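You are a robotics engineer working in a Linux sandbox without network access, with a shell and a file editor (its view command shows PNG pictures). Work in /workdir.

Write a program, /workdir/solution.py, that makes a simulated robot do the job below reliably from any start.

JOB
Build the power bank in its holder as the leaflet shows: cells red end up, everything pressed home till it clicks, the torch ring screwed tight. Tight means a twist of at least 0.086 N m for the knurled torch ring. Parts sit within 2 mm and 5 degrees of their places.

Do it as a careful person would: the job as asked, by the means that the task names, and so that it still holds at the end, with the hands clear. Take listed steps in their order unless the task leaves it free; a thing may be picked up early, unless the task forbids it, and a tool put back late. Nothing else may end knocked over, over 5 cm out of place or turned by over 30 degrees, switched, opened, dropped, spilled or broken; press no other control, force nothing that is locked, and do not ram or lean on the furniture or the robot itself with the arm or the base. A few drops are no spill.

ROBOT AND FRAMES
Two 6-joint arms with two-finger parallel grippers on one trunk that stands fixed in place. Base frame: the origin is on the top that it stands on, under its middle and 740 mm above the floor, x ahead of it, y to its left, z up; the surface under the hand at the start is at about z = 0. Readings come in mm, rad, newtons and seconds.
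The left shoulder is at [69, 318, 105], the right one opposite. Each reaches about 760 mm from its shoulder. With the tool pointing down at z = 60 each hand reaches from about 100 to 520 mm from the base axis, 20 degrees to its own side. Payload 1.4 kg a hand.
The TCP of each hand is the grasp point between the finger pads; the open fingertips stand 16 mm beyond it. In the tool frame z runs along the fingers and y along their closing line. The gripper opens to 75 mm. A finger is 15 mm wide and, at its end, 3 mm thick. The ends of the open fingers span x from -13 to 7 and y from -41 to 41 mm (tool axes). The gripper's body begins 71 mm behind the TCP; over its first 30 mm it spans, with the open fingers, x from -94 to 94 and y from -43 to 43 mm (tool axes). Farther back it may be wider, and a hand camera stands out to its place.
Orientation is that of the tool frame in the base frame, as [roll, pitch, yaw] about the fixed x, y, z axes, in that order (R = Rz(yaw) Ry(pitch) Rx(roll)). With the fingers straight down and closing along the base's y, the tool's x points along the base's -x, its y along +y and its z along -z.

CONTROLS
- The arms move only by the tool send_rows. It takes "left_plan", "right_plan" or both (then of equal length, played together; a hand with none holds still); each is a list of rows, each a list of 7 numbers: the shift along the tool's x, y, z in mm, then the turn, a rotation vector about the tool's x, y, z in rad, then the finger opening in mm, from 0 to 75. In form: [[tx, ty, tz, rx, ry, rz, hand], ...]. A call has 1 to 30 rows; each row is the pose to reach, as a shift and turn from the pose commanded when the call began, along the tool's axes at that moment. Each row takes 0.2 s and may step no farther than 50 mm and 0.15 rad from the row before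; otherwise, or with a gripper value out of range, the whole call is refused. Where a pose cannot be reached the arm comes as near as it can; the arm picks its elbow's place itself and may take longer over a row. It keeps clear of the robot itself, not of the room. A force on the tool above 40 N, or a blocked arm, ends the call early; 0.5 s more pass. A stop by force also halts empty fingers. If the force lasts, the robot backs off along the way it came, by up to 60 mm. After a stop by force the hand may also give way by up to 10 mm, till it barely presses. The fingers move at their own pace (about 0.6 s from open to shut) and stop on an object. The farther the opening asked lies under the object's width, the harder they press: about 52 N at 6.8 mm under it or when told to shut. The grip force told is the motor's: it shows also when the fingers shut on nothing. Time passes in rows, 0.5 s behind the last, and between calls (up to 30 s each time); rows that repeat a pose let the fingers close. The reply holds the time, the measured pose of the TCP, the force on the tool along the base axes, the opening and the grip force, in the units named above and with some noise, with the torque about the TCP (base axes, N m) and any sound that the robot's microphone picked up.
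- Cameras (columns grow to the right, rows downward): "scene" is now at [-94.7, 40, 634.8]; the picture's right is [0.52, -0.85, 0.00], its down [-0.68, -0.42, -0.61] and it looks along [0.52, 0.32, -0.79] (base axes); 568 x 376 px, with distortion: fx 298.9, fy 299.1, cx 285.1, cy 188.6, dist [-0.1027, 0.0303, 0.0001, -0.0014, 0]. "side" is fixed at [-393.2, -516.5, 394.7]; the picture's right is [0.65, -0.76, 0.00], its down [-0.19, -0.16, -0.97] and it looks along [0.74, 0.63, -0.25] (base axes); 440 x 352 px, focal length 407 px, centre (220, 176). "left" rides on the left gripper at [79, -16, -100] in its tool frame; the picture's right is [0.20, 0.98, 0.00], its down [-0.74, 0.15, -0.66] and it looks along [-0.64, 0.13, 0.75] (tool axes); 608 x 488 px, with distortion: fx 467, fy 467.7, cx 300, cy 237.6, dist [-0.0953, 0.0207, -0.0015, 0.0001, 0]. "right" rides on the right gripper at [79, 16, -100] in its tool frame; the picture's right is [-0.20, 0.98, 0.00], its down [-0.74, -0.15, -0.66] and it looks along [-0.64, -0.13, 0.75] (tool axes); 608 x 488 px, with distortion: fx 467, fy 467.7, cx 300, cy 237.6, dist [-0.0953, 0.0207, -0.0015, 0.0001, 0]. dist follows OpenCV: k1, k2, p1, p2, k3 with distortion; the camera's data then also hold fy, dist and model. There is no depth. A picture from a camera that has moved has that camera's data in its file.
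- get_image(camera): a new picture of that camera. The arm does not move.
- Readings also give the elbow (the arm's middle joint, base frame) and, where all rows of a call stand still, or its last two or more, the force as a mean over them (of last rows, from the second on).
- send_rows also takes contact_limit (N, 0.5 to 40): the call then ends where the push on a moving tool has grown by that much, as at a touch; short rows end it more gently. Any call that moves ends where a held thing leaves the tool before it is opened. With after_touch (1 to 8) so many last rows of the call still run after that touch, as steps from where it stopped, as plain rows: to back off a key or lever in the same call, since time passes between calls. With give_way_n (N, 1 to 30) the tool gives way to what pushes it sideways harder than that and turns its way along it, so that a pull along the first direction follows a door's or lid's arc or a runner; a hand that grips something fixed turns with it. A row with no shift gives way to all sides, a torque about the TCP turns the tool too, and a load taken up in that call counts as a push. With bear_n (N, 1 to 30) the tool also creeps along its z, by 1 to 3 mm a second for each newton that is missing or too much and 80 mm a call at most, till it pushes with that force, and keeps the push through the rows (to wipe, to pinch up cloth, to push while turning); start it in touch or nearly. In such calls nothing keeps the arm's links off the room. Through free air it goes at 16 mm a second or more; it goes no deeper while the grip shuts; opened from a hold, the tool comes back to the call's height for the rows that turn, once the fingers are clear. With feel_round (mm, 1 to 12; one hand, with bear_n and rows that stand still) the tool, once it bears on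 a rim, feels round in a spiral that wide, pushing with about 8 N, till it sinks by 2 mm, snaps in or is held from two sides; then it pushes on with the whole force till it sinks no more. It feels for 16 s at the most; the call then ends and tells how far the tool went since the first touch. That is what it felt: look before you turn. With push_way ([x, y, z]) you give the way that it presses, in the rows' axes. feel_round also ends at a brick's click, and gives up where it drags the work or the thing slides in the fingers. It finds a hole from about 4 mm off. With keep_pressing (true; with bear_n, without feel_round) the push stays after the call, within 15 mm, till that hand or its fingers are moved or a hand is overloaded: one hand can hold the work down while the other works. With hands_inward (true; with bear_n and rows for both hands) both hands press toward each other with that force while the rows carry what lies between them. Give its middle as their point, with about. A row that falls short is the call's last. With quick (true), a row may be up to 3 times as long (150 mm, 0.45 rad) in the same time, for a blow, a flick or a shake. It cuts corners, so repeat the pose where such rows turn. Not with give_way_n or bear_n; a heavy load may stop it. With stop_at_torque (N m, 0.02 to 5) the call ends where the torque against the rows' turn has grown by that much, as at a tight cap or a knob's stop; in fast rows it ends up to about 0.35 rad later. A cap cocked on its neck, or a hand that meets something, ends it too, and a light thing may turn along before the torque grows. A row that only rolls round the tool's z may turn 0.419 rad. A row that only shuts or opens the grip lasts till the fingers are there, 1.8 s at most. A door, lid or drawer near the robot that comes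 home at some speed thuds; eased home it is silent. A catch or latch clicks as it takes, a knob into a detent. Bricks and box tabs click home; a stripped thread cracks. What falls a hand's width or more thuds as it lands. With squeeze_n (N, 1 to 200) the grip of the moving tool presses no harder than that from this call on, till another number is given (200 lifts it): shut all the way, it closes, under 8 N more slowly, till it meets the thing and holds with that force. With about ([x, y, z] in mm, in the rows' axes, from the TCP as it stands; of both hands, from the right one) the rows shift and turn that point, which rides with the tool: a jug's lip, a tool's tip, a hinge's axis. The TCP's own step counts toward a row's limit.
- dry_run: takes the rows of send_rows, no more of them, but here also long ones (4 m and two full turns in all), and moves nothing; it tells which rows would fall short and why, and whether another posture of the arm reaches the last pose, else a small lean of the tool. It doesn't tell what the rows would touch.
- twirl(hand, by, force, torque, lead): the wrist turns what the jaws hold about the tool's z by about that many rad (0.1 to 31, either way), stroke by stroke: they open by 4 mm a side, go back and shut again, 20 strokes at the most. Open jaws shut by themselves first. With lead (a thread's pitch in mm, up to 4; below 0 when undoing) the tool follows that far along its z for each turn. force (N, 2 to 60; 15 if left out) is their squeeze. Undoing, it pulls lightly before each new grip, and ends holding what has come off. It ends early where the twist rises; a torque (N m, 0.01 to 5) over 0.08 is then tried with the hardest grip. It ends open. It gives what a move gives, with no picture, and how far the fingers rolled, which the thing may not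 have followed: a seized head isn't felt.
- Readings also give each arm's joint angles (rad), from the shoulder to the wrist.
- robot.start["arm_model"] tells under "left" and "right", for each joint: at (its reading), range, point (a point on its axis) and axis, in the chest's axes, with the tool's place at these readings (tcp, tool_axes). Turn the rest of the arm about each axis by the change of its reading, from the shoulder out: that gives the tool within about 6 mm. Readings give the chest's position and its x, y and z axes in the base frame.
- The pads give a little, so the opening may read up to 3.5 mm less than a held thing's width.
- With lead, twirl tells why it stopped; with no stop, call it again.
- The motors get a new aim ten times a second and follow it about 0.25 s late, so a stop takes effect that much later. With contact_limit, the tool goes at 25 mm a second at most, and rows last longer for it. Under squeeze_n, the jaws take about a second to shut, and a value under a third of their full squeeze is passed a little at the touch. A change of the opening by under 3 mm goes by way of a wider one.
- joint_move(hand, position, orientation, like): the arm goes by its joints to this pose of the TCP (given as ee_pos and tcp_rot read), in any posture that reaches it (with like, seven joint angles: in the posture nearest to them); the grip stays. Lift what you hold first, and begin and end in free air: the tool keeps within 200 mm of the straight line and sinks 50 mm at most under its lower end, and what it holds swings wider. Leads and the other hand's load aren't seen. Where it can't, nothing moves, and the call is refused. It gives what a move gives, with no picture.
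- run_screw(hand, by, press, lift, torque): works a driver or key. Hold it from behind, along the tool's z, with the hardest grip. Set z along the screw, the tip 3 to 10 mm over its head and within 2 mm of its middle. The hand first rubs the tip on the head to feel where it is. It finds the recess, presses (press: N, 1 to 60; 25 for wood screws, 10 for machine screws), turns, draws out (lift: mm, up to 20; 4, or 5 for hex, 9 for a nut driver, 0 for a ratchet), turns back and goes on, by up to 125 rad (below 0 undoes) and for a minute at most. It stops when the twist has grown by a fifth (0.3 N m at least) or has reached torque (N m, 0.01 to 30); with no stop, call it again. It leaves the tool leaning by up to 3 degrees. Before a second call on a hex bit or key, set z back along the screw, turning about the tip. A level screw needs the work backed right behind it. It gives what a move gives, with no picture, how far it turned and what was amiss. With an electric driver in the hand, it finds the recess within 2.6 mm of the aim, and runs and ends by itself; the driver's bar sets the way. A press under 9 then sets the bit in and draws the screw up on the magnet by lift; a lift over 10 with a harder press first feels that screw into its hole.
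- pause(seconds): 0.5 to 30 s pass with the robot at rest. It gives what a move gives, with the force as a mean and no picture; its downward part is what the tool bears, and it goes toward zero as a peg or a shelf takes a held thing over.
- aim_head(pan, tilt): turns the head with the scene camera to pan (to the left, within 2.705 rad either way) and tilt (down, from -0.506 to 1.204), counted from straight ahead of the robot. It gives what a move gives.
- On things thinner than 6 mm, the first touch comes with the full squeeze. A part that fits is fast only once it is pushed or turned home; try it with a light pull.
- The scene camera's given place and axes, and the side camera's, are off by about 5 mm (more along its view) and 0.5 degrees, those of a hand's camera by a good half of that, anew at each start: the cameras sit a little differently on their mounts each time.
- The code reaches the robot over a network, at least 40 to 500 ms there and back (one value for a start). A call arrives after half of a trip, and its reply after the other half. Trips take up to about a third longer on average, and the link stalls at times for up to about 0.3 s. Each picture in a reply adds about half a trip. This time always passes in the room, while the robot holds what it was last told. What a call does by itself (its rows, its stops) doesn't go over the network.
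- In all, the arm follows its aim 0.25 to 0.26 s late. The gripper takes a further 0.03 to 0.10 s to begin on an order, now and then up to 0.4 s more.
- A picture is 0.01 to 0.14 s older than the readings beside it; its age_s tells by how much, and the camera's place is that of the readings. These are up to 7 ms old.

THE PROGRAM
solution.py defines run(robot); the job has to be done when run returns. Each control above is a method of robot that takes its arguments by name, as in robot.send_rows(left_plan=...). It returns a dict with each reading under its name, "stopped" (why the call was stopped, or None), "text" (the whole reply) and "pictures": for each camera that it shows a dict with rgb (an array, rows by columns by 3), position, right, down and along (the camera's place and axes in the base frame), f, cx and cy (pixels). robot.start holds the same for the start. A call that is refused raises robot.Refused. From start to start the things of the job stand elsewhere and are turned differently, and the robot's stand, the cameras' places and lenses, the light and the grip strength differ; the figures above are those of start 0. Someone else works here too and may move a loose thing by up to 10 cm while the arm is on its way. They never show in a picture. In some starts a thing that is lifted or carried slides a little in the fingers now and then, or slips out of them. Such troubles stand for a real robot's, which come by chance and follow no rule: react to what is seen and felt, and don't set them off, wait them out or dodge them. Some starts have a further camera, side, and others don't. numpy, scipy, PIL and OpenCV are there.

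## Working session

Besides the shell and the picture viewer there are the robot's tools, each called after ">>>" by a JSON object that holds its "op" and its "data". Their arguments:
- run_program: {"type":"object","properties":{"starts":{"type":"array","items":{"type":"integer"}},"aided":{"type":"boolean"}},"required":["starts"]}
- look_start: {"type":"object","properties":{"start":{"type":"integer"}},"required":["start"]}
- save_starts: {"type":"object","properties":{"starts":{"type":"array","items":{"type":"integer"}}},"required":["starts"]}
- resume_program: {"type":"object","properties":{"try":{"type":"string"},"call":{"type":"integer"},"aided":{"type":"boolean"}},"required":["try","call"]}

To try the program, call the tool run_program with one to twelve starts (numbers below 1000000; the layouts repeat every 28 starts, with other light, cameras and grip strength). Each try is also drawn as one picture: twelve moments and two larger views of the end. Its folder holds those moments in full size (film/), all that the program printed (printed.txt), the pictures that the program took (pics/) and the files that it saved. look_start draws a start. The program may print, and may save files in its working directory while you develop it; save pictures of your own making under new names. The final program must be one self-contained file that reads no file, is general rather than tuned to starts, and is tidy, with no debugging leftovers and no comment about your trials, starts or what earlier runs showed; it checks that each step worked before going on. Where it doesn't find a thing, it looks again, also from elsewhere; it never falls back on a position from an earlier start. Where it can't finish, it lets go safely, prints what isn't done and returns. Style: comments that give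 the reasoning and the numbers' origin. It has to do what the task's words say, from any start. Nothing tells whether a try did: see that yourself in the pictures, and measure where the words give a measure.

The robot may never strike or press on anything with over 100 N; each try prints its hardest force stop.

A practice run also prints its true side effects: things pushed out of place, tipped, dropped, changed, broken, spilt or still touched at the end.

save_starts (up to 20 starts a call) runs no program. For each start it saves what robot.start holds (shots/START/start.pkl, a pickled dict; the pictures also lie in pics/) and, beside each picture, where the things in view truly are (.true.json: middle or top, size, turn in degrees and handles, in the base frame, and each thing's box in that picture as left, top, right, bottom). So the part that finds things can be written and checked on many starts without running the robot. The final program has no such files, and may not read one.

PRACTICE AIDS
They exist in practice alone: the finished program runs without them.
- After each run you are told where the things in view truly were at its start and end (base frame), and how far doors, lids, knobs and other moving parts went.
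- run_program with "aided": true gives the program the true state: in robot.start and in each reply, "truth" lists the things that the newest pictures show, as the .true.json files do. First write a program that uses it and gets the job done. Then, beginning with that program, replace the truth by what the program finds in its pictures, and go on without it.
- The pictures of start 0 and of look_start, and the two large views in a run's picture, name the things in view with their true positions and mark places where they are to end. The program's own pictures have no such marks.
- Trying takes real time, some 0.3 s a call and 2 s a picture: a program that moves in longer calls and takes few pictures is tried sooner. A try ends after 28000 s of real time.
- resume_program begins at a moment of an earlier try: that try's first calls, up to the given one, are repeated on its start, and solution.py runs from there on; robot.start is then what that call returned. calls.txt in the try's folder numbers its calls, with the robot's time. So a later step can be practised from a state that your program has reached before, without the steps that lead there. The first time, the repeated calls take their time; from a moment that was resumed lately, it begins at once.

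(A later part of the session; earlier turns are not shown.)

```bash
cd /workdir && cat src/50_find.py src/55_bench.py | grep -v "#D$" | head -c 29000
```

```text
# ----------------------------------------------------------------------------
# Finding things in a picture.
# ----------------------------------------------------------------------------
def peaks(score, least, apart):
    """Rows and columns of the local maxima above least, the highest first."""
    top = (score > least) & (score == cv2.dilate(score, np.ones((apart, apart), np.uint8)))
    return sorted(zip(*np.nonzero(top)), key=lambda at: -score[at])


def find_holders(picture):
    """Poses at which the scene picture may show the holder, the likeliest first: a white frame
    that is brighter on all four sides than both the black foot in it and the mat round it."""
    step = 3.0  # mm, about a pixel
    y, x = np.meshgrid(np.arange(-750, 750, step), np.arange(100, 600, step))
    uv = picture.pixels(np.stack([x, y, np.full(x.shape, HOLDER_TOP)], -1))
    blue = np.log(sample(picture.smooth, uv)[..., 2] + 12)
    v, u = np.meshgrid(*[np.arange(-36, 37) * step] * 2)
    yaws, scores = np.arange(0, 180, 6) * DEG, []
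    for yaw in yaws:
        a, b = u * np.cos(yaw) + v * np.sin(yaw), v * np.cos(yaw) - u * np.sin(yaw)

        def mean(where):
            return cv2.filter2D(blue, -1, where.astype(np.float32) / where.sum())

        foot = np.maximum(*[mean((abs(a - s * 27) < 26) & (abs(b) < 20)) for s in (-1, 1)])
        frame = np.array([mean((abs(a - s * 68) < 5) & (abs(b) < 24)) for s in (-1, 1)]
                         + [mean((abs(b - s * 35) < 4) & (abs(a) < 60)) for s in (-1, 1)])
        mat = np.array([mean((abs(a - s * 90) < 7) & (abs(b) < 30)) for s in (-1, 1)]
                       + [mean((abs(b - s * 56) < 7) & (abs(a) < 60)) for s in (-1, 1)])
        scores.append(np.minimum(0.7 * (frame.min(0) - foot), np.median(frame - mat, 0)) * picture.sees(uv))
    scores = np.array(scores, np.float32)
    found = []
    for at in peaks(scores.max(0), 0.2, 21)[:4]:
        guess = inv(picture.pose) @ flat(x[at], y[at], 0, yaws[scores.argmax(0)[at]])
        fit = Fit(picture, holder_edges, guess, spread(4, 4, 0.1, 0.1, 0.1, 4), (3, 2))
        T = picture.pose @ fit.pose
        found.append((scores.max(0)[at] * fit.share, flat(T[0, 3], T[1, 3], 0, yaw_of(T))))
    return [T for _, T in sorted(found, key=lambda pair: -pair[0])]


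class TopView:
    """A picture laid out on a level grid, in which the edges of a thing are sought at every place and turn."""

    def __init__(self, picture, step):
        self.picture, self.step, self.levels, self.maps = picture, step, {}, {}
        u, v = np.meshgrid(np.linspace(0, picture.width, 5), np.linspace(0, 0.83 * picture.height, 5))
        shown = np.vstack([picture.on_plane(np.c_[u.ravel(), v.ravel()], z)[:, :2] for z in (0, 65)])
        shown = np.clip(shown, picture.pose[:2, 3] - 420, picture.pose[:2, 3] + 420)
        low, high = shown.min(0) - 20, shown.max(0) + 20
        self.y, self.x = np.meshgrid(np.arange(low[1], high[1], step), np.arange(low[0], high[0], step))

    def level(self, z):
        """The slopes along x and y of the colours' logarithms on the plane at height z, over two steps of the grid."""
        if z not in self.levels:
            uv = self.picture.pixels(np.stack([self.x, self.y, np.full(self.x.shape, z)], -1))
            log = np.log(sample(self.picture.smooth, uv) + 12)
            shown = cv2.erode(self.picture.sees(uv).astype(np.float32), None)[..., None]
            self.levels[z] = [cv2.Sobel(log, -1, 1 - k, k, scale=0.25) * shown for k in (1, 0)]
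        return self.levels[z]

    def edge_map(self, z, colour, sector, border):
        """How well (0 to 100) an edge of this colour shows within a step of each place, facing one of 16 ways."""
        key = (round(z / 3) * 3, tuple(colour), border)
        if key not in self.maps:
            gx, gy = (slope @ np.float32(colour if colour.any() else 4 * BRIGHT) for slope in self.level(key[0]))
            strength, way = cv2.cartToPolar(-gx, -gy)
            strength = np.uint8(np.clip(250 * strength - 30, 0, 100))
            way = np.uint8(np.rint(way * 32 / np.pi))
            period = 64 if colour.any() else 32
            self.maps[key] = [np.pad(cv2.dilate(strength * ((way + np.uint8(67 - 4 * k)) % period <= 6), None), border).astype(np.uint16)
                              for k in range(16)]
        return self.maps[key][sector % 16]

    def search(self, kind, most):
        """The level poses at which the most of a kind's edges show."""
        border, (rows, columns) = int(np.linalg.norm(kind.size[:2]) / 2 / self.step) + 2, self.x.shape
        yaws = [0.0] if kind.round else np.arange(0, kind.period * DEG, 4 * self.step / kind.size[0])
        scores = np.zeros((len(yaws), rows, columns), np.uint16)
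        for score, yaw in zip(scores, yaws):
            places = np.rint(apply(turn(2, yaw), kind.template[:, :3]) / self.step).astype(int) + border
            sectors = np.rint((np.arctan2(kind.template[:, 7], kind.template[:, 6]) + yaw) * 8 / np.pi).astype(int)
            for edge, (i, j, _), sector in zip(kind.template, places, sectors):
                score += self.edge_map(edge[2] + kind.rests[0], edge[9:], sector, border)[i:i + rows, j:j + columns]
        best = cv2.GaussianBlur(scores.max(0).astype(np.float32), (0, 0), 0.7) / (100 * len(kind.template))
        return [flat(self.x[at], self.y[at], kind.rests[0], yaws[scores[:, at[0], at[1]].argmax()])
                for at in peaks(best, 0.15, int(kind.size[1] / self.step))[:most]]


class Thing:
    """A thing on the table. merit says how surely it is one, weight how well its pose is known."""

    def __init__(self, kind, pose, merit=1.0, weight=0.0):
        self.kind, self.pose, self.merit, self.weight = kind, pose, merit, weight
        self.tries = 0  # how often it was gone for in vain
        self.missed = []  # the tool's poses at which the fingers did not get it
        self.askew = kind is LYING_CELL  # a cell that may not stand upright, so that one picture cannot tell its pose

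    @property
    def box(self):
        return self.pose, self.kind.size

    @property
    def top(self):
        return self.pose @ shift(z=self.kind.size[2])


def leeway(leaning):
    """How far a thing's pose may be from a guess at it, if it may lean on something and if not."""
    return spread(8, 8, 6, 6, 6, 4) if leaning else spread(5, 5, 2, 1, 1, 3)


def sightings(picture, kinds, lost=(), expected=None):
    """The things of these kinds in a hand's picture. One that was lost may have landed on something, so it is also
    sought tilted; one that is expected is also sought just where it was. Other things that look alike fit by up to 0.6 of their edges."""
    views, eye = {False: TopView(picture, 2.0), True: TopView(picture, 1.0)}, picture.pose[:3, 3]
    for kind in kinds:
        prior, reaches = leeway(kind is BOARD or kind in lost), (5, 3, 2) if kind.round else (10, 6, 3, 2)
        stands = [(z, np.eye(4)) for z in kind.rests]
        if kind in lost:
            stands += [(12, np.eye(4))] + [(7, turn(axis, way * DEG)) for axis, most in ((0, 15), (1, 8)) for way in (-most, most)]
        fits = [max((Fit(picture, kind.edges, inv(picture.pose) @ shift(*(T[:3, 3] - eye) * (z - T[2, 3]) / (T[2, 3] - eye[2])) @ T @ lean, prior, reaches)
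                     for z, lean in stands), key=lambda fit: fit.count) for T in views[kind.round].search(kind, kind.count + 3)]
        again = [best_fit(picture, kind.edges, inv(picture.pose) @ expected.pose, prior, (4, 8), around(4))] if expected and expected.kind is kind else []
        for fit in fits + again:
            whole, ease = fit.count / len(kind.edges(inv(fit.pose)[:3, 3])), 0.1 * (fit in again)
            if fit.share > 0.62 - ease and whole > 0.45 - ease:
                yield Thing(kind, picture.pose @ fit.pose, (2 * fit.share + whole) / 3, whole ** 2 / np.linalg.norm(fit.pose[:3, 3]))


# A cell as one picture shows it, however it lies: the eye, the ray to the middle of the red band,
# the way across that ray in which the red end points, and whether the picture holds all of it.
Streak = collections.namedtuple("Streak", "eye ray way whole")


def streaks(picture):
    """The patches of green with red at one end that are as wide as a cell, and longer than that."""
    log, eye = np.log(picture.smooth + 12), picture.pose[:3, 3]
    green = (log[..., 1] - log[..., ::2].max(2) > 0.2) & picture.clear
    red = (log @ RED > 0.4) & (log[..., 1] - log[..., 2] < 0.4) & picture.clear  # and not orange
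    both = cv2.morphologyEx(np.uint8(green | red), cv2.MORPH_CLOSE, np.ones((7, 7)))  # closing bridges the glint
    for outline in cv2.findContours(both, cv2.RETR_EXTERNAL, cv2.CHAIN_APPROX_SIMPLE)[0]:
        if cv2.contourArea(outline) < 200:
            continue
        patch = cv2.fillConvexPoly(np.zeros_like(both), cv2.convexHull(outline), 1) > 0
        if not 0.015 < red[patch].mean() < 0.3 or green[patch].mean() < 0.3:
            continue
        rays = picture.rays(np.argwhere(patch)[:, ::-1]) @ picture.pose[:3, :3].T
        rays /= np.linalg.norm(rays, axis=1, keepdims=True)
        ray, middle = rays[red[patch]].mean(0), rays.mean(0)
        way, across = np.linalg.svd(rays - middle, full_matrices=False)[2][:2]
        ray -= across * ((ray - middle) @ across)
        if 13 < np.ptp(rays @ across) * (eye[2] - 25) / abs(middle[2]) < 26 and np.ptp(rays @ way) > 1.6 * np.ptp(rays @ across):
            rim = np.argwhere(cv2.dilate(np.uint8(patch), np.ones((5, 5))))[:, ::-1]
            yield Streak(eye, ray / np.linalg.norm(ray), way * np.sign((ray - middle) @ way), picture.sees(rim, 1).all())


def cell_pose(views):
    """A cell's pose from its streaks in several pictures. Each puts its axis in a plane through the eye.
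    As far as they leave it open, it lies flat on the table."""
    axis = np.linalg.svd([np.cross(view.ray, view.way) for view in views] + [(0, 0, 0.04)])[2][2]
    axis *= np.sign(sum(view.way for view in views) @ axis)
    A, b = np.diag([0, 0, 1e-3]), np.array([0, 0, 9e-3])
    for view in views:
        # The band's near side lies on average 7 mm off the axis, so its ray meets the axis farther on.
        slant, across = view.ray @ axis, np.eye(3) - np.outer(view.ray, view.ray)
        A, b = A + across, b + across @ (view.eye - axis * (58.4 + 7 * slant / np.sqrt(max(1 - slant ** 2, 0.05))))
    return flat(*np.linalg.solve(A, b), np.arctan2(axis[1], axis[0])) @ turn(1, np.arccos(axis[2]))


# ----------------------------------------------------------------------------
# The work bench: where the holder and the parts are.
# ----------------------------------------------------------------------------
# The robot's fixed parts as boxes (pose and size; round if as long as wide): the head's post, which leans back, and the arms' pedestals.
ROBOT = [(shift(5, 0), (115, 115, 50)), (shift(10, 0) @ turn(1, -0.2), (70, 70, 700)),
         *[(shift(*base[:2]), (90, 90, 85)) for base in ARM_BASE.values()]]


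class Bench:
    # The hand's views of the holder for calibrating: the tool's yaw, outward lean and sideways lean (degrees)
    # and the camera's distance. They turn each wrist joint both ways and keep the fingers above the parts.
    VANTAGES = ((-90, 0, 0, 250), (-50, 15, 10, 260), (0, 0, -15, 240), (0, 5, 10, 270), (50, -12, 0, 225),
                (100, 10, 10, 240), (80, 0, 0, 225))

    def __init__(self, robot):
        self.robot = robot
        self.arms = [Arm(robot, hand) for hand in ARM_BASE]
        self.lenses = {}  # a picture of each hand, to tell what it would see from elsewhere
        self.calibration = None
        self.busy = None  # the arm that is not parked
        self.seen = []  # what was taken for a loose part or a rack
        self.lost = set()  # the kinds of which one fell or vanished
        self.tray = []  # its floor and its blocks, as boxes
        self.built = []  # the parts in the holder, with their poses in its frame

    @property
    def holder(self):
        return self.calibration.holder

    @property
    def things(self):
        return [thing for kind in KINDS for thing in self.known(kind)]

    @property
    def stack(self):
        """The height of the work in the holder, with 7 mm for the pins, sockets or neck on its top part."""
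        return max([19.0] + [thing.pose[2, 3] + thing.kind.size[2] + 7 for thing in self.built])

    @property
    def ceiling(self):
        """The height above which the hand and its load may cross: the tallest part, the sleeve, stands 80 high."""
        return max(95.0, self.stack + 12)

    def work_edges(self, eye):
        """The edges of the holder and of the large parts in it, less what they hide of each other."""
        owners = [(None, holder_edges(eye))]
        for thing in self.built:
            if thing.merit and thing.kind in (GREY_SPACER, ORANGE_SPACER, SLEEVE, COVER):
                owners.append((thing, moved(thing.pose, thing.kind.edges, eye)))
        return np.vstack([edges[~self.behind(eye, edges[:, :3], [thing.box for thing in self.built if thing is not owner])]
                          for owner, edges in owners])

    @staticmethod
    def behind(eye, points, boxes):
        """Which points these boxes hide from the eye."""
        found = np.zeros(len(points), bool)
        for pose, size in boxes:
            found |= hidden(apply(inv(pose), eye), apply(inv(pose), points), np.multiply(size, (-0.5, -0.5, 0)), np.multiply(size, (0.5, 0.5, 1)))
        return found

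    def nearest(self, thing):
        """The arm that is nearest to a thing."""
        return min(self.arms, key=lambda arm: arm.outward(thing.pose)[1])

    def park(self):
        if self.busy:
            self.busy.travel(PARKED, self.ceiling)
        self.busy = None

    def use(self, arm):
        """One arm works at a time."""
        if arm is not self.busy:
            self.park()
        self.busy = arm

    def travel(self, arm, q, opening=None):
        self.use(arm)
        if not arm.travel(q, self.ceiling, opening):
            raise Trouble("the robot itself is in the way")

    def visit(self, arm, q):
        """A picture from the posture q, or None if the robot itself is in the way."""
        self.use(arm)
        return arm.look() if arm.travel(q, self.ceiling, OPEN) else None

    def find_holder(self):
        for arm in self.arms:
            arm.learn_aim(rise=15)
            self.travel(arm, PARKED)
            self.busy, self.lenses[arm] = None, arm.look()
        pan = self.robot.start["head pan, tilt"][0]
        for aside in (0.0, -0.6, 0.6):
            self.robot.aim_head(pan=pan + aside, tilt=0.98)
            for guess in find_holders(Picture(self.robot.get_image(camera="scene")["pictures"]["scene"]))[:2]:
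                for arm in self.arms:
                    arm.model.set(0 * arm.model.errors)
                self.calibration = Calibration([arm.model for arm in self.arms], guess)
                self.arms.sort(key=lambda arm: arm.outward(guess)[1])
                if self.calibrate(self.arms[0]):
                    # The other arm joins in only where it is near enough to look at the holder.
                    if self.arms[1].outward(guess)[1] > 540 or not self.calibrate(self.arms[1]):
                        del self.arms[1]
                    return
        raise NotFound("the holder was not found")

    def calibrate(self, arm):
        """Looks at the holder from several sides, first from high up. Tells whether it is there."""
        middle = apply(self.holder, [(0, 0, HOLDER_TOP)])
        corners = apply(self.holder, [(x, y, HOLDER_TOP) for x in (-75, 0, 75) for y in (-40, 0, 40)])
        if not any(self.view_holder(*view) for views in self.overviews(corners, [arm], 2) for view in views):
            return False
        way = arm.outward(self.holder)[0]
        for yaw, out, side, distance in self.VANTAGES:
            T = turn(2, arm.bearing(self.holder)) @ turn(1, -out * DEG) @ turn(0, side * DEG) @ turn(2, yaw * DEG) @ DOWN
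            ahead = apply(T @ arm.model.mount, [(0, -0.22 * distance, distance)])  # in the picture's free half
            T = shift(*(middle - ahead)[0]) @ T
            T = shift(*way * max(0, 175 - arm.outward(T @ WRIST)[1])) @ T  # keeps the wrist off the arm itself
            if arm.room(T) > -0.3:
                self.view_holder(arm, arm.aloft(arm.leaning(T), self.ceiling, hand_points(OPEN)))
        return True

    def view_holder(self, arm, q):
        """Adds a picture of the fingers and the holder to the calibration. Tells whether the holder was in it."""
        picture, calibration = self.visit(arm, q), self.calibration
        if picture is None:
            return False
        first = not any(model is arm.model for model, *_ in calibration.holder_views)
        masked, picture.clear = picture.clear, np.ones_like(picture.clear)
        J = twists(inv(arm.model.mount))
        fit = Fit(picture, lambda eye: finger_edges(OPEN), inv(arm.model.mount), J.T @ spread(2, 2, 3, 0.3, 0.3, 0.3) @ J,
                  (20, 16, 12, 8, 5, 3, 2) if first else (6, 3, 2))
        if fit.share > 0.5:
            calibration.finger_views.append((arm.model, fit))
        picture.clear = masked
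        guess, prior = calibration.prior(arm.model, arm.q)
        fit = best_fit(picture, holder_edges, guess, prior / 4, (14,), around(9, 6 if first else 1))
        if fit.share < 0.62 or fit.count < 40:
            return False
        calibration.holder_views.append((arm.model, arm.q, fit))
        calibration.solve(3)
        return True

    def lookouts(self, arm):
        """Postures in which the hand's camera looks down from 300 to 400 mm, near the arm or farther out.
        Toward the middle the head's post ends the swing."""
        inward = -1 if arm.hand == "left" else 1
        postures = ((-12, 17, 0, 22), (-12, 17, 0, 0), (2, -10, 14, 22), (8, -32, 30, 22))
        for swing, (shoulder, elbow, lean, roll), side in itertools.product(range(-119, 78, 7), postures, (-1, 1)):
            q = np.array([inward * swing, shoulder, elbow, -lean - shoulder - elbow, roll * side, -90 * side]) * DEG
            q = arm.leaning(arm.model.tool(q))
            if (roll or swing > 60) and self.clearance(apply(arm.model.tool(q), BODY), self.fixtures()) > 45:
                yield q

    def overviews(self, points, arms, rounds):
        """Rounds of few lookouts (arm and joints); with each round every point is seen from one place more."""
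        choices, shown = [], []
        for arm in arms:
            lens = self.lenses[arm]
            margin = cv2.distanceTransform(np.pad(lens.clear, 1).astype(np.uint8), cv2.DIST_L2, 3)
            for q in self.lookouts(arm):
                P = apply(inv(arm.model.tool(q) @ arm.model.mount), points)
                inside = sample(margin, lens.project(P)[None] + 1)[0]
                choices.append((arm, q))
                shown.append((inside > 30) * (P[:, 2] < 520) * (1 + inside / 3000))
        shown, wanted = np.array(shown), np.zeros(len(points))
        for _ in range(rounds):
            wanted, picked = wanted + 1, []
            while (shown @ (wanted > 0)).max() > 0.004 * len(points):
                best = (shown @ (wanted > 0)).argmax()
                wanted, shown[best] = wanted - (shown[best] > 0), 0
                picked.append(choices[best])
            yield sorted(picked, key=lambda view: (view[0] is not self.busy, view[1][5], view[1][0] * view[1][5]))

    def fixtures(self):
        """What stands in the room: the robot, the leaflet on its stand behind the holder, and the walls at their nearest."""
        x, y = self.holder[:2, 3]
        return [*ROBOT, (shift(x + 270, y + 35) @ turn(1, 0.2) @ shift(200), (400, 490, 900)),
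                (shift(x + 620, y), (400, 3000, 900)), (shift(x, y + 750), (3000, 400, 900))]

    def holder_boxes(self):
        return [(self.holder, (150, 80, 15)), (self.holder, (117, 54, self.stack))]

    def tall_boxes(self):
        return self.holder_boxes() + [thing.box for thing in self.known(SLEEVE)]

    def obstacles(self, *ignored):
        return self.fixtures() + self.holder_boxes() + self.tray + [thing.box for thing in self.things if thing not in ignored]

    @staticmethod
    def clearance(points, boxes):
        """The least distance of the points from the boxes; below 0 inside one."""
        least = np.inf
        for pose, size in boxes:
            out = abs(apply(inv(pose), points) - (0, 0, size[2] / 2))
            out = np.c_[np.hypot(*out.T[:2]), out[:, 2]] - np.array(size[1:]) / 2 if size[0] == size[1] else out - np.array(size) / 2
            least = min(least, (np.linalg.norm(np.maximum(out, 0), axis=1) + np.minimum(out.max(1), 0)).min())
        return least

    def zone(self):
        """Points all over the stretch of table on which the job's parts may lie."""
        x, y = self.holder[:2, 3]
        points = np.array([(a, b, 30.0) for a in np.arange(-20, x + 330, 25) for b in np.arange(y - 420, y + 360, 25)])
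        return points[np.min([np.linalg.norm(points[:, :2] - base[:2], axis=1) for base in [*ARM_BASE.values(), (0, 0)]], 0) > 70]

    def wanted(self, kind):
        return kind.count - sum(thing.kind is kind for thing in self.built)

    def known(self, kind, least=0.0):
        """The surest things of a kind, as many as the job still has."""
        found = sorted((thing for thing in self.seen if thing.kind is kind and thing.merit > least), key=lambda thing: -thing.merit)
        return found if kind in (CELL, LYING_CELL) and self.wanted(CELL) else found[:self.wanted(kind)]

    def strays(self, picture, ignored=None):
        """The streaks in a picture that are neither of a known cell nor of a drawing on the leaflet."""
        tops = [self.holder @ thing.top for thing in self.built if thing.kind is CELL] + [thing.top for thing in self.known(CELL) if thing is not ignored]
        return [streak for streak in streaks(picture) if self.clearance([cell_pose([streak])[:3, 3]], self.fixtures()) > 0
                and all(np.linalg.norm(np.cross(apply(top, (0, 0, -9)) - streak.eye, streak.ray)) > 12 for top in tops)]

    def note(self, picture, expected=None):
        """Brings the list of things up to date with a picture, and gives those that it shows."""
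        shown = []
        kinds = [kind for kind in KINDS if self.wanted(kind)]
        for new in sorted(sightings(picture, kinds, self.lost - {CELL}, expected), key=lambda thing: -thing.merit):
            middle = [new.pose[:3, 3] * (1, 1, 0) + (0, 0, 7)]
            on_holder = new.kind in self.lost - {CELL} and apart(new.pose, self.holder) > 10
            if self.clearance(middle, self.fixtures() + self.holder_boxes() * (not on_holder)) < 0:
                continue  # the work itself, or a drawing on the leaflet
            same = [thing for thing in self.seen if thing.kind is new.kind and apart(thing.top, new.top) < 16 + new.kind.size[0] / 6]
            old = min(same, key=lambda thing: apart(thing.top, new.top), default=None)
            if old is None:
                self.seen.append(new)
            elif old not in shown and not old.askew:
                old.merit = max(old.merit, new.merit)
                if new.weight > 0.5 * old.weight:
                    old.pose, old.weight = new.pose, new.weight
            shown.append(old or new)
        for thing in [thing for thing in self.seen if thing not in shown and thing.kind is not RACK and not thing.askew]:
            top = apply(thing.pose, thing.kind.corners[thing.kind.corners[:, 2] > 0] * (1.3, 1.3, 1))
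            clear = picture.sees(picture.pixels(top), 15) & ~self.behind(picture.pose[:3, 3], top, self.obstacles(thing))
            if clear.all() and 60 < apply(inv(picture.pose), top)[:, 2].mean() < 270:
                self.seen.remove(thing)  # it would be in plain view, so it is gone
        # A standing cell can look like a lying one, so those are sought only when none is known to stand any more.
        for streak in self.strays(picture) if len(self.built) > 1 and self.wanted(CELL) and not self.known(CELL) else ():
            new = Thing(LYING_CELL, cell_pose([streak]) @ inv(TOPPLED), 0.9 if streak.whole else 0.7)
            if all(apart(thing.pose, new.pose) > 20 for thing in self.seen if thing.kind is LYING_CELL):
                self.seen.append(new)
        return shown

    def survey(self, points, rounds, counts):
        """Looks over these points of the table, round by round, till so many things of each kind are known.
        Within a round only sure ones count: the best false sightings reach a merit of 0.8."""
        def enough(least):
            return all(len(self.known(kind, least)) >= count for kind, count in counts.items()) or self.known(LYING_CELL, least)

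        for views in self.overviews(points, self.arms, rounds) if len(points) and not enough(0) else ():
            for view in itertools.takewhile(lambda view: not enough(0.8), views):
                picture = self.visit(*view)
                if picture:
                    self.note(picture)
            if enough(0):
                break

    def take_stock(self):
        self.survey(self.zone(), 2, {kind: kind.count for kind in KINDS})
        # The tray's three blocks stand in a row, 74 mm apart, with the contact plates on the first two.
        for blue, red in itertools.product(self.known(BLUE_PLATE), self.known(RED_PLATE)):
            if abs(apart(blue.pose, red.pose) - 74) < 12:
                tray = flat(*red.pose[:2, 3], 0, yaw_of(blue.pose) + wrap(yaw_of(red.pose) - yaw_of(blue.pose), np.pi) / 2)
                self.tray = [(tray, (140, 214, 3))] + [(tray @ shift(0, y), (44, 24, 12)) for y in (-74, 0, 74)]

    def search(self, kind, near):
        """Looks for a thing that is missing: first round the place where it last was, then everywhere."""
        zone = self.zone()
        self.survey(zone[np.linalg.norm((zone - near[:3, 3])[:, :2], axis=1) < 125], 2, {kind: 1})
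        self.survey(zone, 3, {kind: 1})

    def fix(self, arm, picture, edges=None):
        """Corrects the arm's pose by a picture of the work, or of just these edges of it."""
        prior = self.calibration.prior(arm.model, arm.q)[1] / 4 if arm.sure is None else arm.sure
        guess = inv(picture.pose) @ self.holder
        fit = best_fit(picture, edges or self.work_edges, guess, prior, (4, 10))
        if fit.count > 8 and fit.share > 0.45 + 3 / fit.count:
            if arm.sure is None and fit.count > 20:
                self.calibration.holder_views.append((arm.model, arm.q, fit))
                self.calibration.solve(1)
            arm.local = self.holder @ inv(arm.model.tool(arm.q) @ arm.model.mount @ fit.pose)
            arm.sure = np.linalg.inv(np.linalg.inv(prior + fit.info) + self.calibration.expect(arm.model, arm.q)[2])
            picture.pose = arm.pose @ arm.model.mount
```

```bash
cd /workdir && cat src/60_plan.py | grep -v "#D$" | head -n 250
```

```text
# ----------------------------------------------------------------------------
# Picking things up.
# ----------------------------------------------------------------------------
# A way to take a thing. The tool's pose hold counts from the thing's frame turned by yaw, which is to end at goal.
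# So does slab, the frame of what the pads press on, across its y axis; that is width thick.
Grip = collections.namedtuple("Grip", "cost arm yaw hold slab width opening goal")
# What can be gripped if a thing lies too far off to be taken by its sides: one of the sleeve's long walls,
# the board's sockets and the cover's neck. Their slab, their width, and the fingertips' height.
HANDLES = {SLEEVE: (shift(y=25.4), 2, 66), BOARD: (flat(40, 0, 0, 90 * DEG), 9, 7.5), COVER: (turn(2, 90 * DEG), 26, 11.5)}


def hold_at(along, height, pitch=0.0):
    """The tool's pose with its fingertips there, closing across the x axis and pitched about the closing line."""
    return shift(along, 0, height) @ turn(1, -pitch) @ DOWN @ shift(z=-TIP[2, 3])


def corner_at(along, height, pitch):
    """As hold_at, for the lowest corner of the fingers, with which they grip or touch when they lean."""
    x, _, z = min(apply(hold_at(0, 0, pitch), [HEEL, *FINGER]), key=lambda point: point[2])
    return hold_at(along - x * min(1, abs(pitch) / (30 * DEG)), height - z, pitch)


def holds(thing, steep):
    """The holds on a thing, each with a cost and with the openings that suit it: best in the middle and upright.
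    Steep ones reach farther out or farther in, but the camera then cannot guide the thing into its place."""
    kind = thing.kind
    tip = 0.3 if kind.tip < 0 and thing.pose[2, 3] < 7 else kind.tip  # a thin plate that lies flat on the table
    pitches = (0, 10, -10, 20) + (-20, 30, -30, 38, -40, 46) * (steep or kind is LYING_CELL)
    alongs = (0,) if kind.round else (0, -15, 15) + ((-38, 38) if kind.tip < 0 else (-28, 28)) * steep
    rolls = (0,) + (-10, 10, -18, 18) * (steep and kind is SLEEVE)  # the tall sleeve nearly rights itself between the pads
    ways = [(turn(2, side * DEG), kind.size[1], tip, along, roll, pitch, 0)
            for side, along, roll, pitch in itertools.product(range(0, kind.period, 180), alongs, rolls, pitches)]
    if steep and kind in HANDLES:
        slab, width, tip = HANDLES[kind]
        if kind is SLEEVE:  # a thin wall leaves room for more roll; with more pitch the inner finger would lie on the rim
            rolls, pitches = rolls + (-26, 26, -34, 34), [pitch for pitch in pitches if abs(pitch) <= 30]
        ways += [(slab @ turn(2, side), width, tip, 0, roll, pitch, 5) for side, roll, pitch in itertools.product((0, np.pi), rolls, pitches)]
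    for slab, width, tip, along, roll, pitch, cost in ways:
        cramped = kind in (REFLECTOR, RING) and abs(pitch) >= 30
        if cramped and pitch < 0:  # next to the arm's base every millimetre counts
            along, tip = 7, 1
        middle = shift(z=(tip + kind.size[2]) / 2)
        hold = slab @ middle @ turn(0, roll * DEG) @ inv(middle) @ corner_at(along, tip, pitch * DEG)
        if Bench.clearance(apply(hold, BODY), [(np.eye(4), kind.size)]) > 6:
            cost += abs(pitch) / 7 + abs(along) / 10 + abs(roll) / 5
            yield cost, hold, slab, width, (min(width + 30, OPEN),) if kind is SLEEVE else (width + 16, width + 9)
            for side in (-1, 1) * cramped:  # wide open, one finger reaches farther, and sweeps the thing in as it shuts
                yield cost + 0.5, shift(y=side * ((OPEN - width) / 2 - 7)) @ hold, slab, width, (OPEN,)


def crowding(arm, T):
    """A cost for the hand coming near the head's post or its own arm's base, where more and more poses are refused.
    How near the base dry_run lets it come depends on the hand's yaw: nearest when the camera passes beside the base."""
    reach, ahead = arm.outward(T)[1], turn(2, -arm.bearing(T)) @ T @ DOWN
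    yaw = yaw_of(ahead) / DEG * (1 if arm.hand == "left" else -1)
    nearest = np.interp(yaw, (-105, -75, -45, -15, 0, 15, 32, 60, 105), (164, 140, 136, 160, 160, 132, 105, 120, 148))
    nearest = min(nearest - 110 * min(ahead[0, 2], 0.4) * np.cos(yaw * DEG) ** 2, max(205 - T[2, 3], 100))
    return max(0.0, nearest + 25 - reach) ** 2 / 200 + max(0.0, 70 - Bench.clearance(apply(T, BODY), ROBOT[:2])) ** 2 / 400


class Handler(Bench):
    def strain(self, arm, T):
        """A cost for working at this tool pose and just above it, which grows as a joint nears its end."""
        room = min(arm.room(T), arm.room(shift(z=15) @ T))
        if room < 0.05 or arm.room(shift(*8 * arm.outward(T)[0]) @ shift(z=15) @ T) < 0 or apply(T, BODY)[:, 2].min() < 8:
            return np.inf
        if tilt_of(T) > 15 * DEG and self.clearance(apply(joint_frames(arm.hand, arm.joints(T))[4], MOTOR), self.tall_boxes()) < 5:
            return np.inf
        return 12 * max(0.0, 0.25 - room) + crowding(arm, T)

    def end_cost(self, arm, goal, hold, width, boxes):
        """A cost for letting a thing go at goal. Outside the holder the opened hand must keep clear of these boxes."""
        cost = self.strain(arm, goal @ hold)
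        if cost < np.inf and apart(goal, self.holder) > 55:
            gap = self.clearance(apply(goal @ hold, hand_points(width + 22)), boxes)
            cost += 0.02 * max(0, 20 - gap) ** 2 if gap > 4 else np.inf
        return cost

    def grips(self, thing, goals, steep=False, ignored=None):
        """The ways to take a thing and bring it to one of the goals, the best first."""
        kind, found, everything = thing.kind, [], self.obstacles(thing, ignored)
        boxes = [box for box in everything if self.clearance([thing.pose[:3, 3]], [box]) < 220]
        if kind.tip < 0 and self.tray:  # the fingertips may touch the tray's floor to get a thin plate
            boxes = [box for box in boxes if box is not self.tray[0]]
        loose = [other.box for other in self.things if other not in (thing, ignored) and other.kind is not RACK]
        top = kind.corners[kind.corners[:, 2] > 0] * (0.8, 0.6, 1)
        if min(self.clearance(apply(thing.pose @ shift(z=z), top), loose) for z in (2, 6)) < 0:
            return []  # something lies on it
        spare = shift(z=7 * (kind is LYING_CELL))  # the fingertips may touch what a fallen cell lies on
        for arm, (cost, hold, slab, width, openings) in itertools.product(self.arms, holds(thing, steep)):
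            yaws = np.arange(0, 360, kind.period) * DEG + kind.round * (arm.bearing(thing.pose) - yaw_of(thing.pose))
            starts = [(yaw, self.strain(arm, thing.pose @ turn(2, yaw) @ hold)) for yaw in yaws]
            ends = [self.end_cost(arm, goal, hold, width, everything) for goal in goals] if min(effort for _, effort in starts) < np.inf else []
            for yaw, effort in starts:
                T = thing.pose @ turn(2, yaw) @ hold
                effort += cost + min(ends, default=np.inf) + (arm is not self.busy) + 2 * (arm is not self.arms[0])
                effort += 6 * sum(abs(to_vec(inv(T) @ U) / (8, 8, 8, 0.2, 0.2, 0.2)).max() < 1 for U in thing.missed)
                for narrow, opening in enumerate(openings if effort < np.inf else ()):
                    descent = [shift(*arm.outward(T)[0] * out + (0, 0, 12 + 1.8 * out)) @ T for out in np.arange(0, arm.ducked(T), 12) + 12]
                    gap = min(self.clearance(apply(spare @ U, hand_points(opening)), boxes) for U in [T, *descent])
                    if gap > 1.5:
                        total = effort + 3 * narrow + 0.1 * max(0, 11 - gap) ** 2 + 0.2 * abs(arm.joints(T)[5])
                        found.append(Grip(total, arm, yaw, hold, slab, width, opening, goals[np.argmin(ends)]))
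                    if gap > 11:
                        break
        return sorted(found, key=lambda grip: grip.cost)

    def allowed(self, plans):
        """Of plans (anything, an arm, its tool poses and its opening) the first in which the robot is not in its own way.
        One that is much like a refused one is passed over."""
        refused = []
        for plan, arm, poses, opening in plans:
            postures = [arm.joints(T) for T in poses if arm.room(T) > 0.02]
            if len(refused) < 30 and not any(abs(postures[0] - q).max() < 6 * DEG for q in refused):
                self.use(arm)
                if arm.can_reach(postures, opening, self.ceiling):
                    return plan
                refused.append(postures[0])
        return None

    @staticmethod
    def elbow_room(arm, T):
        """Tool poses 4 mm all round this one and on the way down to it."""
        inward = -5 * arm.outward(T)[0]
        offsets = [(0, 0, 20), (4, 0, 0), (0, 4, 0), (-4, 0, 0), (0, -4, 0)] + [inward + (0, 0, z) for z in (12, 26)]
        return [shift(*offset) @ T for offset in offsets]

    def choose(self, thing, grips):
        """The first of the grips that the robot allows."""
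        return self.allowed((grip, grip.arm, self.elbow_room(grip.arm, thing.pose @ turn(2, grip.yaw) @ grip.hold), grip.opening) for grip in grips)

    def look_over(self, arm, box, yaw, slant=0):
        """A picture that shows the top of a box clear of the fingers and of the sleeve: from near by,
        at least slant degrees off the vertical, and if it can be with the hand turned by yaw."""
        (pose, size), lens, hand = box, self.lenses[arm], hand_points(OPEN)
        points = apply(pose, [(x * (size[0] / 2 + 4), y * (size[1] / 2 + 4), size[2]) for x, y in around(1)])
        height, views = max(self.ceiling + 2, points[0, 2] + 28), []
        screens = [screen for screen in self.tall_boxes() if apart(screen[0], pose) > 55]
        yaws = [yaw, *arm.bearing(pose) + np.array([0, -60, 60, -110, 110]) * DEG]
        for turned, back, aside in itertools.product(yaws, (0, 20, 40, 65, 95, 130), (0, -45, 45, -90, 90)):
            try:
                q = arm.aloft(arm.leaning(flat(*pose[:2, 3], 0, turned) @ shift(-back, aside) @ hold_at(0, height)), self.ceiling, hand)
            except Trouble:
                continue
            T = arm.model.tool(q)
            eye = (T @ arm.model.mount)[:3, 3]
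            shown = lens.sees(lens.project(apply(inv(T @ arm.model.mount), points)), 25) & ~self.behind(eye, points, screens)
            steep = max(0, slant - np.arctan2(np.hypot(*(eye - points[0])[:2]), eye[2] - points[0, 2]) / DEG)
            if self.clearance(apply(T, BODY), self.fixtures()) > 5:
                views.append((crowding(arm, T) + np.hypot(back, aside) / 40 + 2 * abs(wrap(turned - yaw)) + steep - 20 * shown.mean(), q))
        for _, q in sorted(views, key=lambda view: view[0])[:12]:
            picture = self.visit(arm, q)
            if picture:
                return picture
        raise Trouble("the robot itself is in the way")

    def inspect(self, thing, arm, yaw):
        """Looks at a thing from near by, as it may have been moved. Tells whether it is still there."""
        if thing.askew:
            return self.examine(thing, arm)
        picture = self.look_over(arm, thing.box, yaw, 30 * (thing.kind is REFLECTOR))  # from above its rim mirrors the dark hand
        there = thing in self.note(picture, thing)
        if not there:
            self.lost.add(thing.kind)
            self.seen = [other for other in self.seen if other is not thing]
        return there

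    def examine(self, cell, arm):
        """Looks from three sides at a cell that may lean or lie anyhow. Tells whether it is there, and stands or lies as was thought."""
        middle, views, pictures = apply(cell.pose, (0, 0, cell.kind.size[2] / 2)), [], []
        for yaw in arm.bearing(cell.pose) + np.array([0, -80, 80, 40, -40, -115, 115]) * DEG:
            pictures.append(self.look_over(arm, (flat(*middle[:2], middle[2] - 9, yaw), (60, 60, 18)), yaw))
            # The rays to one and the same red band meet.
            found = [streak for streak in self.strays(pictures[-1], cell)
                     if all(abs(np.cross(streak.ray, view.ray) @ (streak.eye - view.eye)) < 6 for view in views)]
            streak = min(found, key=lambda streak: np.linalg.norm(np.cross(middle - streak.eye, streak.ray)), default=None)
            if streak and (streak.whole or not views):
                views += [streak] * int(streak.whole)
                middle = apply(cell_pose(views or [streak]), (0, 0, 32.5))
            if len(views) >= 3 and np.std([view.ray for view in views], axis=0).max() > 0.15 or len(pictures) > 2 and not views and not streak:
                break
        before = cell.kind
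        if len(views) < 2:
            cell.kind, cell.merit = LYING_CELL, 0.0  # kept for this search, so that it goes on elsewhere
        elif cell_pose(views)[2, 2] > np.cos(35 * DEG):
            cell.kind, cell.pose = CELL, cell_pose(views)
            if tilt_of(cell.pose) < 5 * DEG:
                cell.pose, cell.askew = shift(*cell.top[:3, 3] - (0, 0, CELL.size[2])), False
        else:
            cell.kind, cell.pose = LYING_CELL, cell_pose(views) @ inv(TOPPLED)
            if tilt_of(cell.pose) < 5 * DEG:
                cell.pose = flat(*middle[:2], max(middle[2] - 9, 0), yaw_of(cell.pose))
        for picture in pictures:
            self.note(picture)
        self.seen = [other for other in self.seen if other is cell or not other.askew or apart(other.pose, cell.pose) > 70]
        return cell.merit > 0 and cell.kind is before

    def look_closely(self, thing, pose, grip):
        """A thing's pose, measured with the hand just over it. A leaning cell, or a long part that was moved lengthwise,
        still fits by more than half, so at first only a close fit counts, except for the parts that mirror the hand."""
        arm, kind, picture = grip.arm, thing.kind, grip.arm.look()
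        fit = best_fit(picture, kind.edges, inv(picture.pose) @ pose, leeway(kind is BOARD or tilt_of(pose) > 3 * DEG), (4, 8, 20), kind.offsets)
        if fit.share < (0.45 if len(thing.missed) > 1 or kind in (BOARD, COVER, REFLECTOR) else 0.8):
            thing.askew = kind is CELL
            raise Trouble(f"the {kind.name} is not where it was")
        pose = picture.pose @ fit.pose
        return self.feel_table(arm, picture, pose, grip.hold) if kind is REFLECTOR and pose[2, 3] < 20 else pose

    def pick(self, thing, grip):
        arm, kind = grip.arm, thing.kind
        pose = thing.pose @ turn(2, grip.yaw)
        over = max(14, kind.size[2] - (grip.hold @ TIP)[2, 3] + 8)
        thing.missed.append(pose @ grip.hold)
        self.travel(arm, arm.leaning(shift(z=over) @ pose @ grip.hold), grip.opening)
        if kind.edges:
            pose = self.look_closely(thing, pose, grip)
        thing.pose, thing.weight, goal = pose, 0.0, pose @ grip.hold
        arm.follow([arm.leaning(shift(z=z) @ goal) for z in np.arange(over - 3, 15, -20)] + [arm.joints(goal)], 0.22)
        for _ in range(7):
            arm.line_up(TIP, goal @ TIP, 1.5, 2 * DEG)
            if kind.size[2] < 10:  # a joint may still break loose, and a thin thing leaves no height to spare
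                arm.grip(arm.opening)
            if -1.3 < (arm.pose - goal)[2, 3] < 0.9:
                break
            arm.lower(TIP, goal @ TIP)
        if kind.tip < 0 and (pose[2, 3] < 7 or tilt_of(pose) > 6 * DEG):  # off its block, the fingertips must be right down beside it
            arm.grip(grip.width + 5)
            arm.touch_down([shift(z=z) @ arm.pose for z in (-5, -8)], 2)
        elif kind.tip < 0 and not -2.2 < (arm.pose - goal)[2, 3] < 1.3:  # higher, they would flip it; lower, they would keep it from its seat
            raise Trouble(f"the fingers did not get to the right height beside the {kind.name}")
        hold = inv(pose) @ arm.pose
        arm.grip(0, squeeze_n=200)
        if not -4.5 < arm.width - grip.width < 1.5:
            if arm.width > 1:  # shut fingers may stand on the thing, and would drag it as they open
                arm.grip(grip.opening)
            raise Trouble(f"the fingers missed the {kind.name}")
        thing.missed.pop()
        # The pads centre the thing and turn it square to them.
        hold = inv(grip.slab) @ hold
        along, _, height = apply(hold, (0, 0, TIP[2, 3]))
        arm.thing, arm.girth = thing, grip.width
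        arm.held = inv(grip.slab @ hold_at(along, height, np.arctan2(hold[0, 2], -hold[2, 2])))
        self.seen.remove(thing)
        if kind is CELL and thing.askew:  # it may be wedged in its hole, and would lift the rack
            foot, righting = shift(*pose[:3, 3]), from_vec([0, 0, 0, *np.cross(pose[:3, 2], (0, 0, 1))])
            arm.straight(foot @ righting @ inv(foot) @ arm.pose, pace=0.15, free=False)
            thing.askew = False
        arm.rise(self.ceiling if crowding(arm, arm.pose) else arm.lowest + 26, 0.3)
```

```bash
cd /workdir && cat src/60_plan.py | grep -v "#D$" | tail -n +251
```

```text
        self.weigh_up(arm, kind.held_edges)

    @staticmethod
    def feel_table(arm, picture, pose, hold):
        """The camera cannot tell how far off a small mirror is, so the open fingers touch what it stands on.
        Gives its pose, moved along the line of sight to that height."""
        pose = flat(*pose[:3, 3], yaw_of(pose))
        arm.touch_down([shift(z=z) @ pose @ hold for z in range(-10, -22, -3)])
        sight = pose[:3, 3] + (0, 0, REFLECTOR.size[2]) - picture.pose[:3, 3]
        return shift(*sight / sight[2] * (arm.lowest - pose[2, 3])) @ pose

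    @staticmethod
    def weigh_up(arm, edges):
        """Measures by these edges, if any, how the thing sits in the fingers: it may slide along the pads, or turn between them."""
        kind, picture = arm.thing.kind, arm.look()
        if edges:
            J = twists(shift(z=-12) @ arm.held)
            prior = spread(3, 0.2, 0.03, 0.1, 0.1, 0.1) if kind is REFLECTOR else J.T @ spread(3, 0.3, 2, 1.5, 2, 0.5) @ J
            guess, slid = inv(arm.model.mount) @ arm.held, [(0, 0, -z) for z in np.arange(10, kind.size[2] - kind.tip, 10)]
            fit = best_fit(picture, edges, guess, prior, (4, 14, 30), kind.offsets + slid)
            slight = np.linalg.norm((fit.pose - guess)[:3, 3]) < 2.5
            if fit.share > (0.5 if kind is REFLECTOR or kind is SLEEVE and slight else 0.7):  # these two mirror the room
                arm.held = arm.model.mount @ fit.pose
        blot(picture, apply(inv(arm.model.mount) @ arm.held, kind.corners), 4)
        arm.view = picture

    def free_spots(self, kind):
        """Poses on the bare table near the holder at which such a thing would lie clear of all else, the roomiest first."""
        spots, boxes = [], self.obstacles()
        for x, y in itertools.product(range(-180, 200, 20), range(-280, 300, 20)):
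            middle = shift(x, y) @ shift(*self.holder[:2, 3])
            if middle[0, 3] > 130 and self.clearance([middle[:3, 3]], boxes) > kind.size[1] / 2 + 12:
                for yaw in range(0, kind.period, 30):
                    gap = self.clearance(apply(middle @ turn(2, yaw * DEG), kind.corners), boxes)
                    if gap > 12:
                        spots.append((np.hypot(x, y) / 10 - min(gap, 32), middle @ turn(2, yaw * DEG)))
        return [spot for _, spot in sorted(spots, key=lambda pair: pair[0])]

    @staticmethod
    def turnings(kind, poses):
        """These poses in all the turns in which a thing of this kind is the same."""
        return [pose @ turn(2, yaw * DEG) for pose in poses for yaw in range(0, 360, max(30, kind.period))]

    def put_down(self, arm, spots):
        """Takes the held thing to the best of these spots that the robot allows, lowers it till the table takes it,
        as it may have slid, and lets go."""
        thing, hold, boxes = arm.thing, inv(arm.held), self.obstacles()
        upright = any(tilt_of(spot) > 1 for spot in spots)  # a lying cell that is stood up
        over = shift(z=22 if upright else 12)
        costs = [self.end_cost(arm, spot, hold, arm.girth, boxes) + rank / 200 for rank, spot in enumerate(spots)]
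        spots = [spots[rank] for rank in np.argsort(costs) if costs[rank] < np.inf]
        spot = self.allowed((spot, arm, self.elbow_room(arm, spot @ hold), 0) for spot in spots)
        if spot is None:
            raise Trouble(f"there is no room to put the {thing.kind.name} down")
        self.travel(arm, arm.leaning(over @ spot @ hold))
        self.weigh_up(arm, thing.kind.held_edges)
        arm.touch_down([shift(z=z) @ spot @ inv(arm.held) for z in range(12 if upright else 0, -12, -3)])
        thing.pose, thing.weight = arm.pose @ arm.held, 0.0
        self.seen.append(Thing(CELL, flat(*(thing.pose @ TOPPLED)[:2, 3])) if upright else thing)
        arm.let_go(22 if thing.kind in (CELL, LYING_CELL) else 12)

    def recover(self):
        """After a trouble: notes a thing that fell, gets clear, and puts down what is still held."""
        arm, thing = self.busy, self.busy.thing
        if thing and arm.width < 0.6 * arm.girth - 0.9:
            arm.thing, arm.left = None, arm.pose @ arm.held
            thing.pose, thing.weight = flat(*arm.left[:2, 3], thing.kind.rests[0], yaw_of(arm.left)), 0.0
            thing.askew = thing.kind in (CELL, LYING_CELL)
            self.seen.append(thing)
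            self.lost.add(thing.kind)
        arm.rise(self.ceiling, 0.6)
        if arm.astray:
            arm.learn_aim(5)
        if arm.thing:
            self.put_down(arm, self.turnings(thing.kind, self.free_spots(thing.kind)[:100]))

    def take(self, thing, goals, steep=False):
        """Looks at a thing, and picks it up if it is still there and can be brought to one of the goals. Gives the grip."""
        grip = self.choose(thing, self.grips(thing, goals, steep))
        arm = grip.arm if grip else self.nearest(thing)
        if not self.inspect(thing, arm, yaw_of(thing.pose @ turn(2, grip.yaw) @ grip.hold @ DOWN) if grip else arm.bearing(thing.pose)):
            return None
        grip = self.choose(thing, [other for other in self.grips(thing, goals, steep) if other.arm is arm])
        if grip:
            self.pick(thing, grip)
        return grip

    def shift_aside(self, thing, goals):
        """Carries a thing to a free spot; with goals, to one from which it can be brought to them. Tells whether it is gone."""
        spots = self.free_spots(thing.kind)
        if goals:
            dearest = 12 if thing.kind is LYING_CELL else 6
            spots = (spot for spot in spots[:150] if any(grip.cost < dearest for grip in self.grips(Thing(thing.kind, spot), goals, ignored=thing)))
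        spots = self.turnings(thing.kind, itertools.islice(spots, 5 if thing.kind.round else 20))
        if not self.grips(thing, spots, True):
            return False
        grip = self.take(thing, spots, True)
        if grip:
            self.put_down(grip.arm, spots)
        return bool(grip) or thing not in self.things

    def raking(self, thing, ignored=None):
        """The best way to draw a low thing 60 mm over the table, toward the middle of the arm's reach, with the fingertips on it:
        the arm, its pose, its opening and the draw. None if there is none. The thing may brush the tray, but nothing else."""
        arm, kind = self.nearest(thing), thing.kind
        boxes, reach, plans = self.obstacles(thing, ignored), arm.outward(thing.pose)[1], []
        others = [box for box in boxes if not any(box is part for part in self.tray)]
        touches = [(along, yaw, 0) for along in ((0,) if kind.round else (-25, 0, 25)) for yaw in (0, -30, 30)]
        if reach < 110:  # one finger of the wide open hand gets nearer to the arm's base
            touches += [(0, yaw, side) for yaw in range(-60, 61, 10) for side in (-1, 1)]
        starts = [(flat(*apply(thing.top, (along, 0, 0)), arm.bearing(thing.pose) + yaw * DEG) @ shift(y=side * (OPEN / 2 + 2))
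                   @ corner_at(0, 0, pitch * DEG), abs(side) * OPEN) for along, yaw, side in touches for pitch in range(-44, 47, 10)]
        starts = [(self.strain(arm, T) + tilt_of(T) / (10 * DEG) + opening / OPEN, T, opening) for T, opening in starts]
        for heading in np.arange(0, 360, 20) * DEG if kind.size[2] < 20 else ():
            half, draw = (shift(length * np.cos(heading), length * np.sin(heading)) for length in (30, 60))
            gain = abs(reach - 300) - abs(arm.outward(draw @ thing.pose)[1] - 300)
            swept = np.vstack([apply(part @ thing.pose, kind.corners) for part in (half, draw)])
            if self.clearance(swept, others) < 6 or gain < 15 and abs(reach - 300) > 120:
                continue
            brushed = max(0, 3 - self.clearance(swept, self.tray[1:]))
            downhill = thing.pose[:3, 2] @ half[:3, 3]  # what leans on a block comes free sooner if it is drawn up onto it
            for cost, T, opening in (start for start in starts if start[0] < np.inf):
                cost += self.strain(arm, draw @ T) + brushed + downhill - gain / 5
                hands = np.vstack([apply(part @ T, hand_points(opening)) for part in (np.eye(4), half, draw)])
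                if cost < np.inf and self.clearance(hands, boxes) > 4:
                    plans.append((cost, T, opening, draw))
        plans.sort(key=lambda plan: plan[0])
        return self.allowed(((arm, T, opening, draw), arm, [*self.elbow_room(arm, T), draw @ T], opening) for _, T, opening, draw in plans)

    def rake(self, thing):
        """Draws a thing that cannot be gripped to a better place. Tells whether it could."""
        plan = self.raking(thing)
        if plan:
            arm, T, opening, draw = plan
            self.travel(arm, arm.leaning(shift(z=14) @ T), opening)
            arm.touch_down([shift(z=z) @ T for z in range(-2, -12, -3)], 3)
            arm.straight(draw @ shift(z=-3) @ arm.pose, pace=0.15, free=False, bear=3)
            thing.pose, thing.weight, thing.missed = draw @ thing.pose, 0.0, []
        return bool(plan)

    def make_way(self, thing, goals):
        """Does something about a thing that cannot be brought to its goal as it lies: carries it elsewhere, or else rakes it.
        If a neighbour hinders that, the neighbour is carried off first."""
        def gripping(thing, ignored=None):
            return self.choose(thing, self.grips(thing, spots, True, ignored))

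        if self.shift_aside(thing, goals):
            return
        spots = self.turnings(thing.kind, self.free_spots(thing.kind)[:5 if thing.kind.round else 20])
        neighbours = [other for other in sorted(self.things, key=lambda other: apart(other.pose, thing.pose))[1:5] if other.kind is not RACK]
        for way in (gripping, self.raking):
            if not way(thing) and any(way(thing, other) and self.shift_aside(other, None) for other in neighbours):
                return
        if not self.rake(thing):
            raise Trouble(f"the {thing.kind.name} cannot be gripped where it lies")

    def stand_up(self, cell):
        """The hand takes a lying cell leaning toward its red end, and leans the other way to set it down."""
        spots = []
        for spot in self.free_spots(CELL):
            if len(spots) < 14 and all(apart(spot, other) > 50 for other in spots):
                spots.append(spot)
        goals = [spot @ inv(TOPPLED) for spot in self.turnings(CELL, spots)]
        grip = self.take(cell, goals)
        if grip:
            self.put_down(grip.arm, goals)
        elif cell in self.known(LYING_CELL):
            self.make_way(cell, goals)

    def fetch(self, kind, goals):
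        """Takes up a thing of this kind so that it can be brought to one of the goals. Gives the grip.
        A cell that may lean comes first, lest it fall; a lying one last, when the hand has room to lean, unless it is in the way."""
        def cost(thing):
            return min([grip.cost for grip in self.grips(thing, goals)] + [50]) + 5 * thing.tries - 70 * thing.askew + apart(thing.pose, self.holder) / 200

        near, self.seen = self.holder, [thing for thing in self.seen if thing.merit]
        for _ in range(10):
            self.search(kind, near)
            lying = [cell for cell in self.known(LYING_CELL) if not self.known(CELL) or self.clearance([cell.top[:3, 3]], self.holder_boxes()) < 25]
            if kind is CELL and lying:
                self.stand_up(lying[0])
                continue
            if not self.known(kind):
                raise NotFound(f"no {kind.name} was found")
            thing = min(self.known(kind), key=cost)
            near, thing.tries = thing.pose, thing.tries + 1
            if len(thing.missed) + (tilt_of(thing.pose) > 6 * DEG) > 2:  # it lies badly, as when it leans on something
                self.rake(thing)
            grip = self.take(thing, goals)
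            if grip:
                return grip
            if thing in self.known(kind):
                self.make_way(thing, goals)
        raise Trouble(f"the {kind.name} could not be picked up")
```

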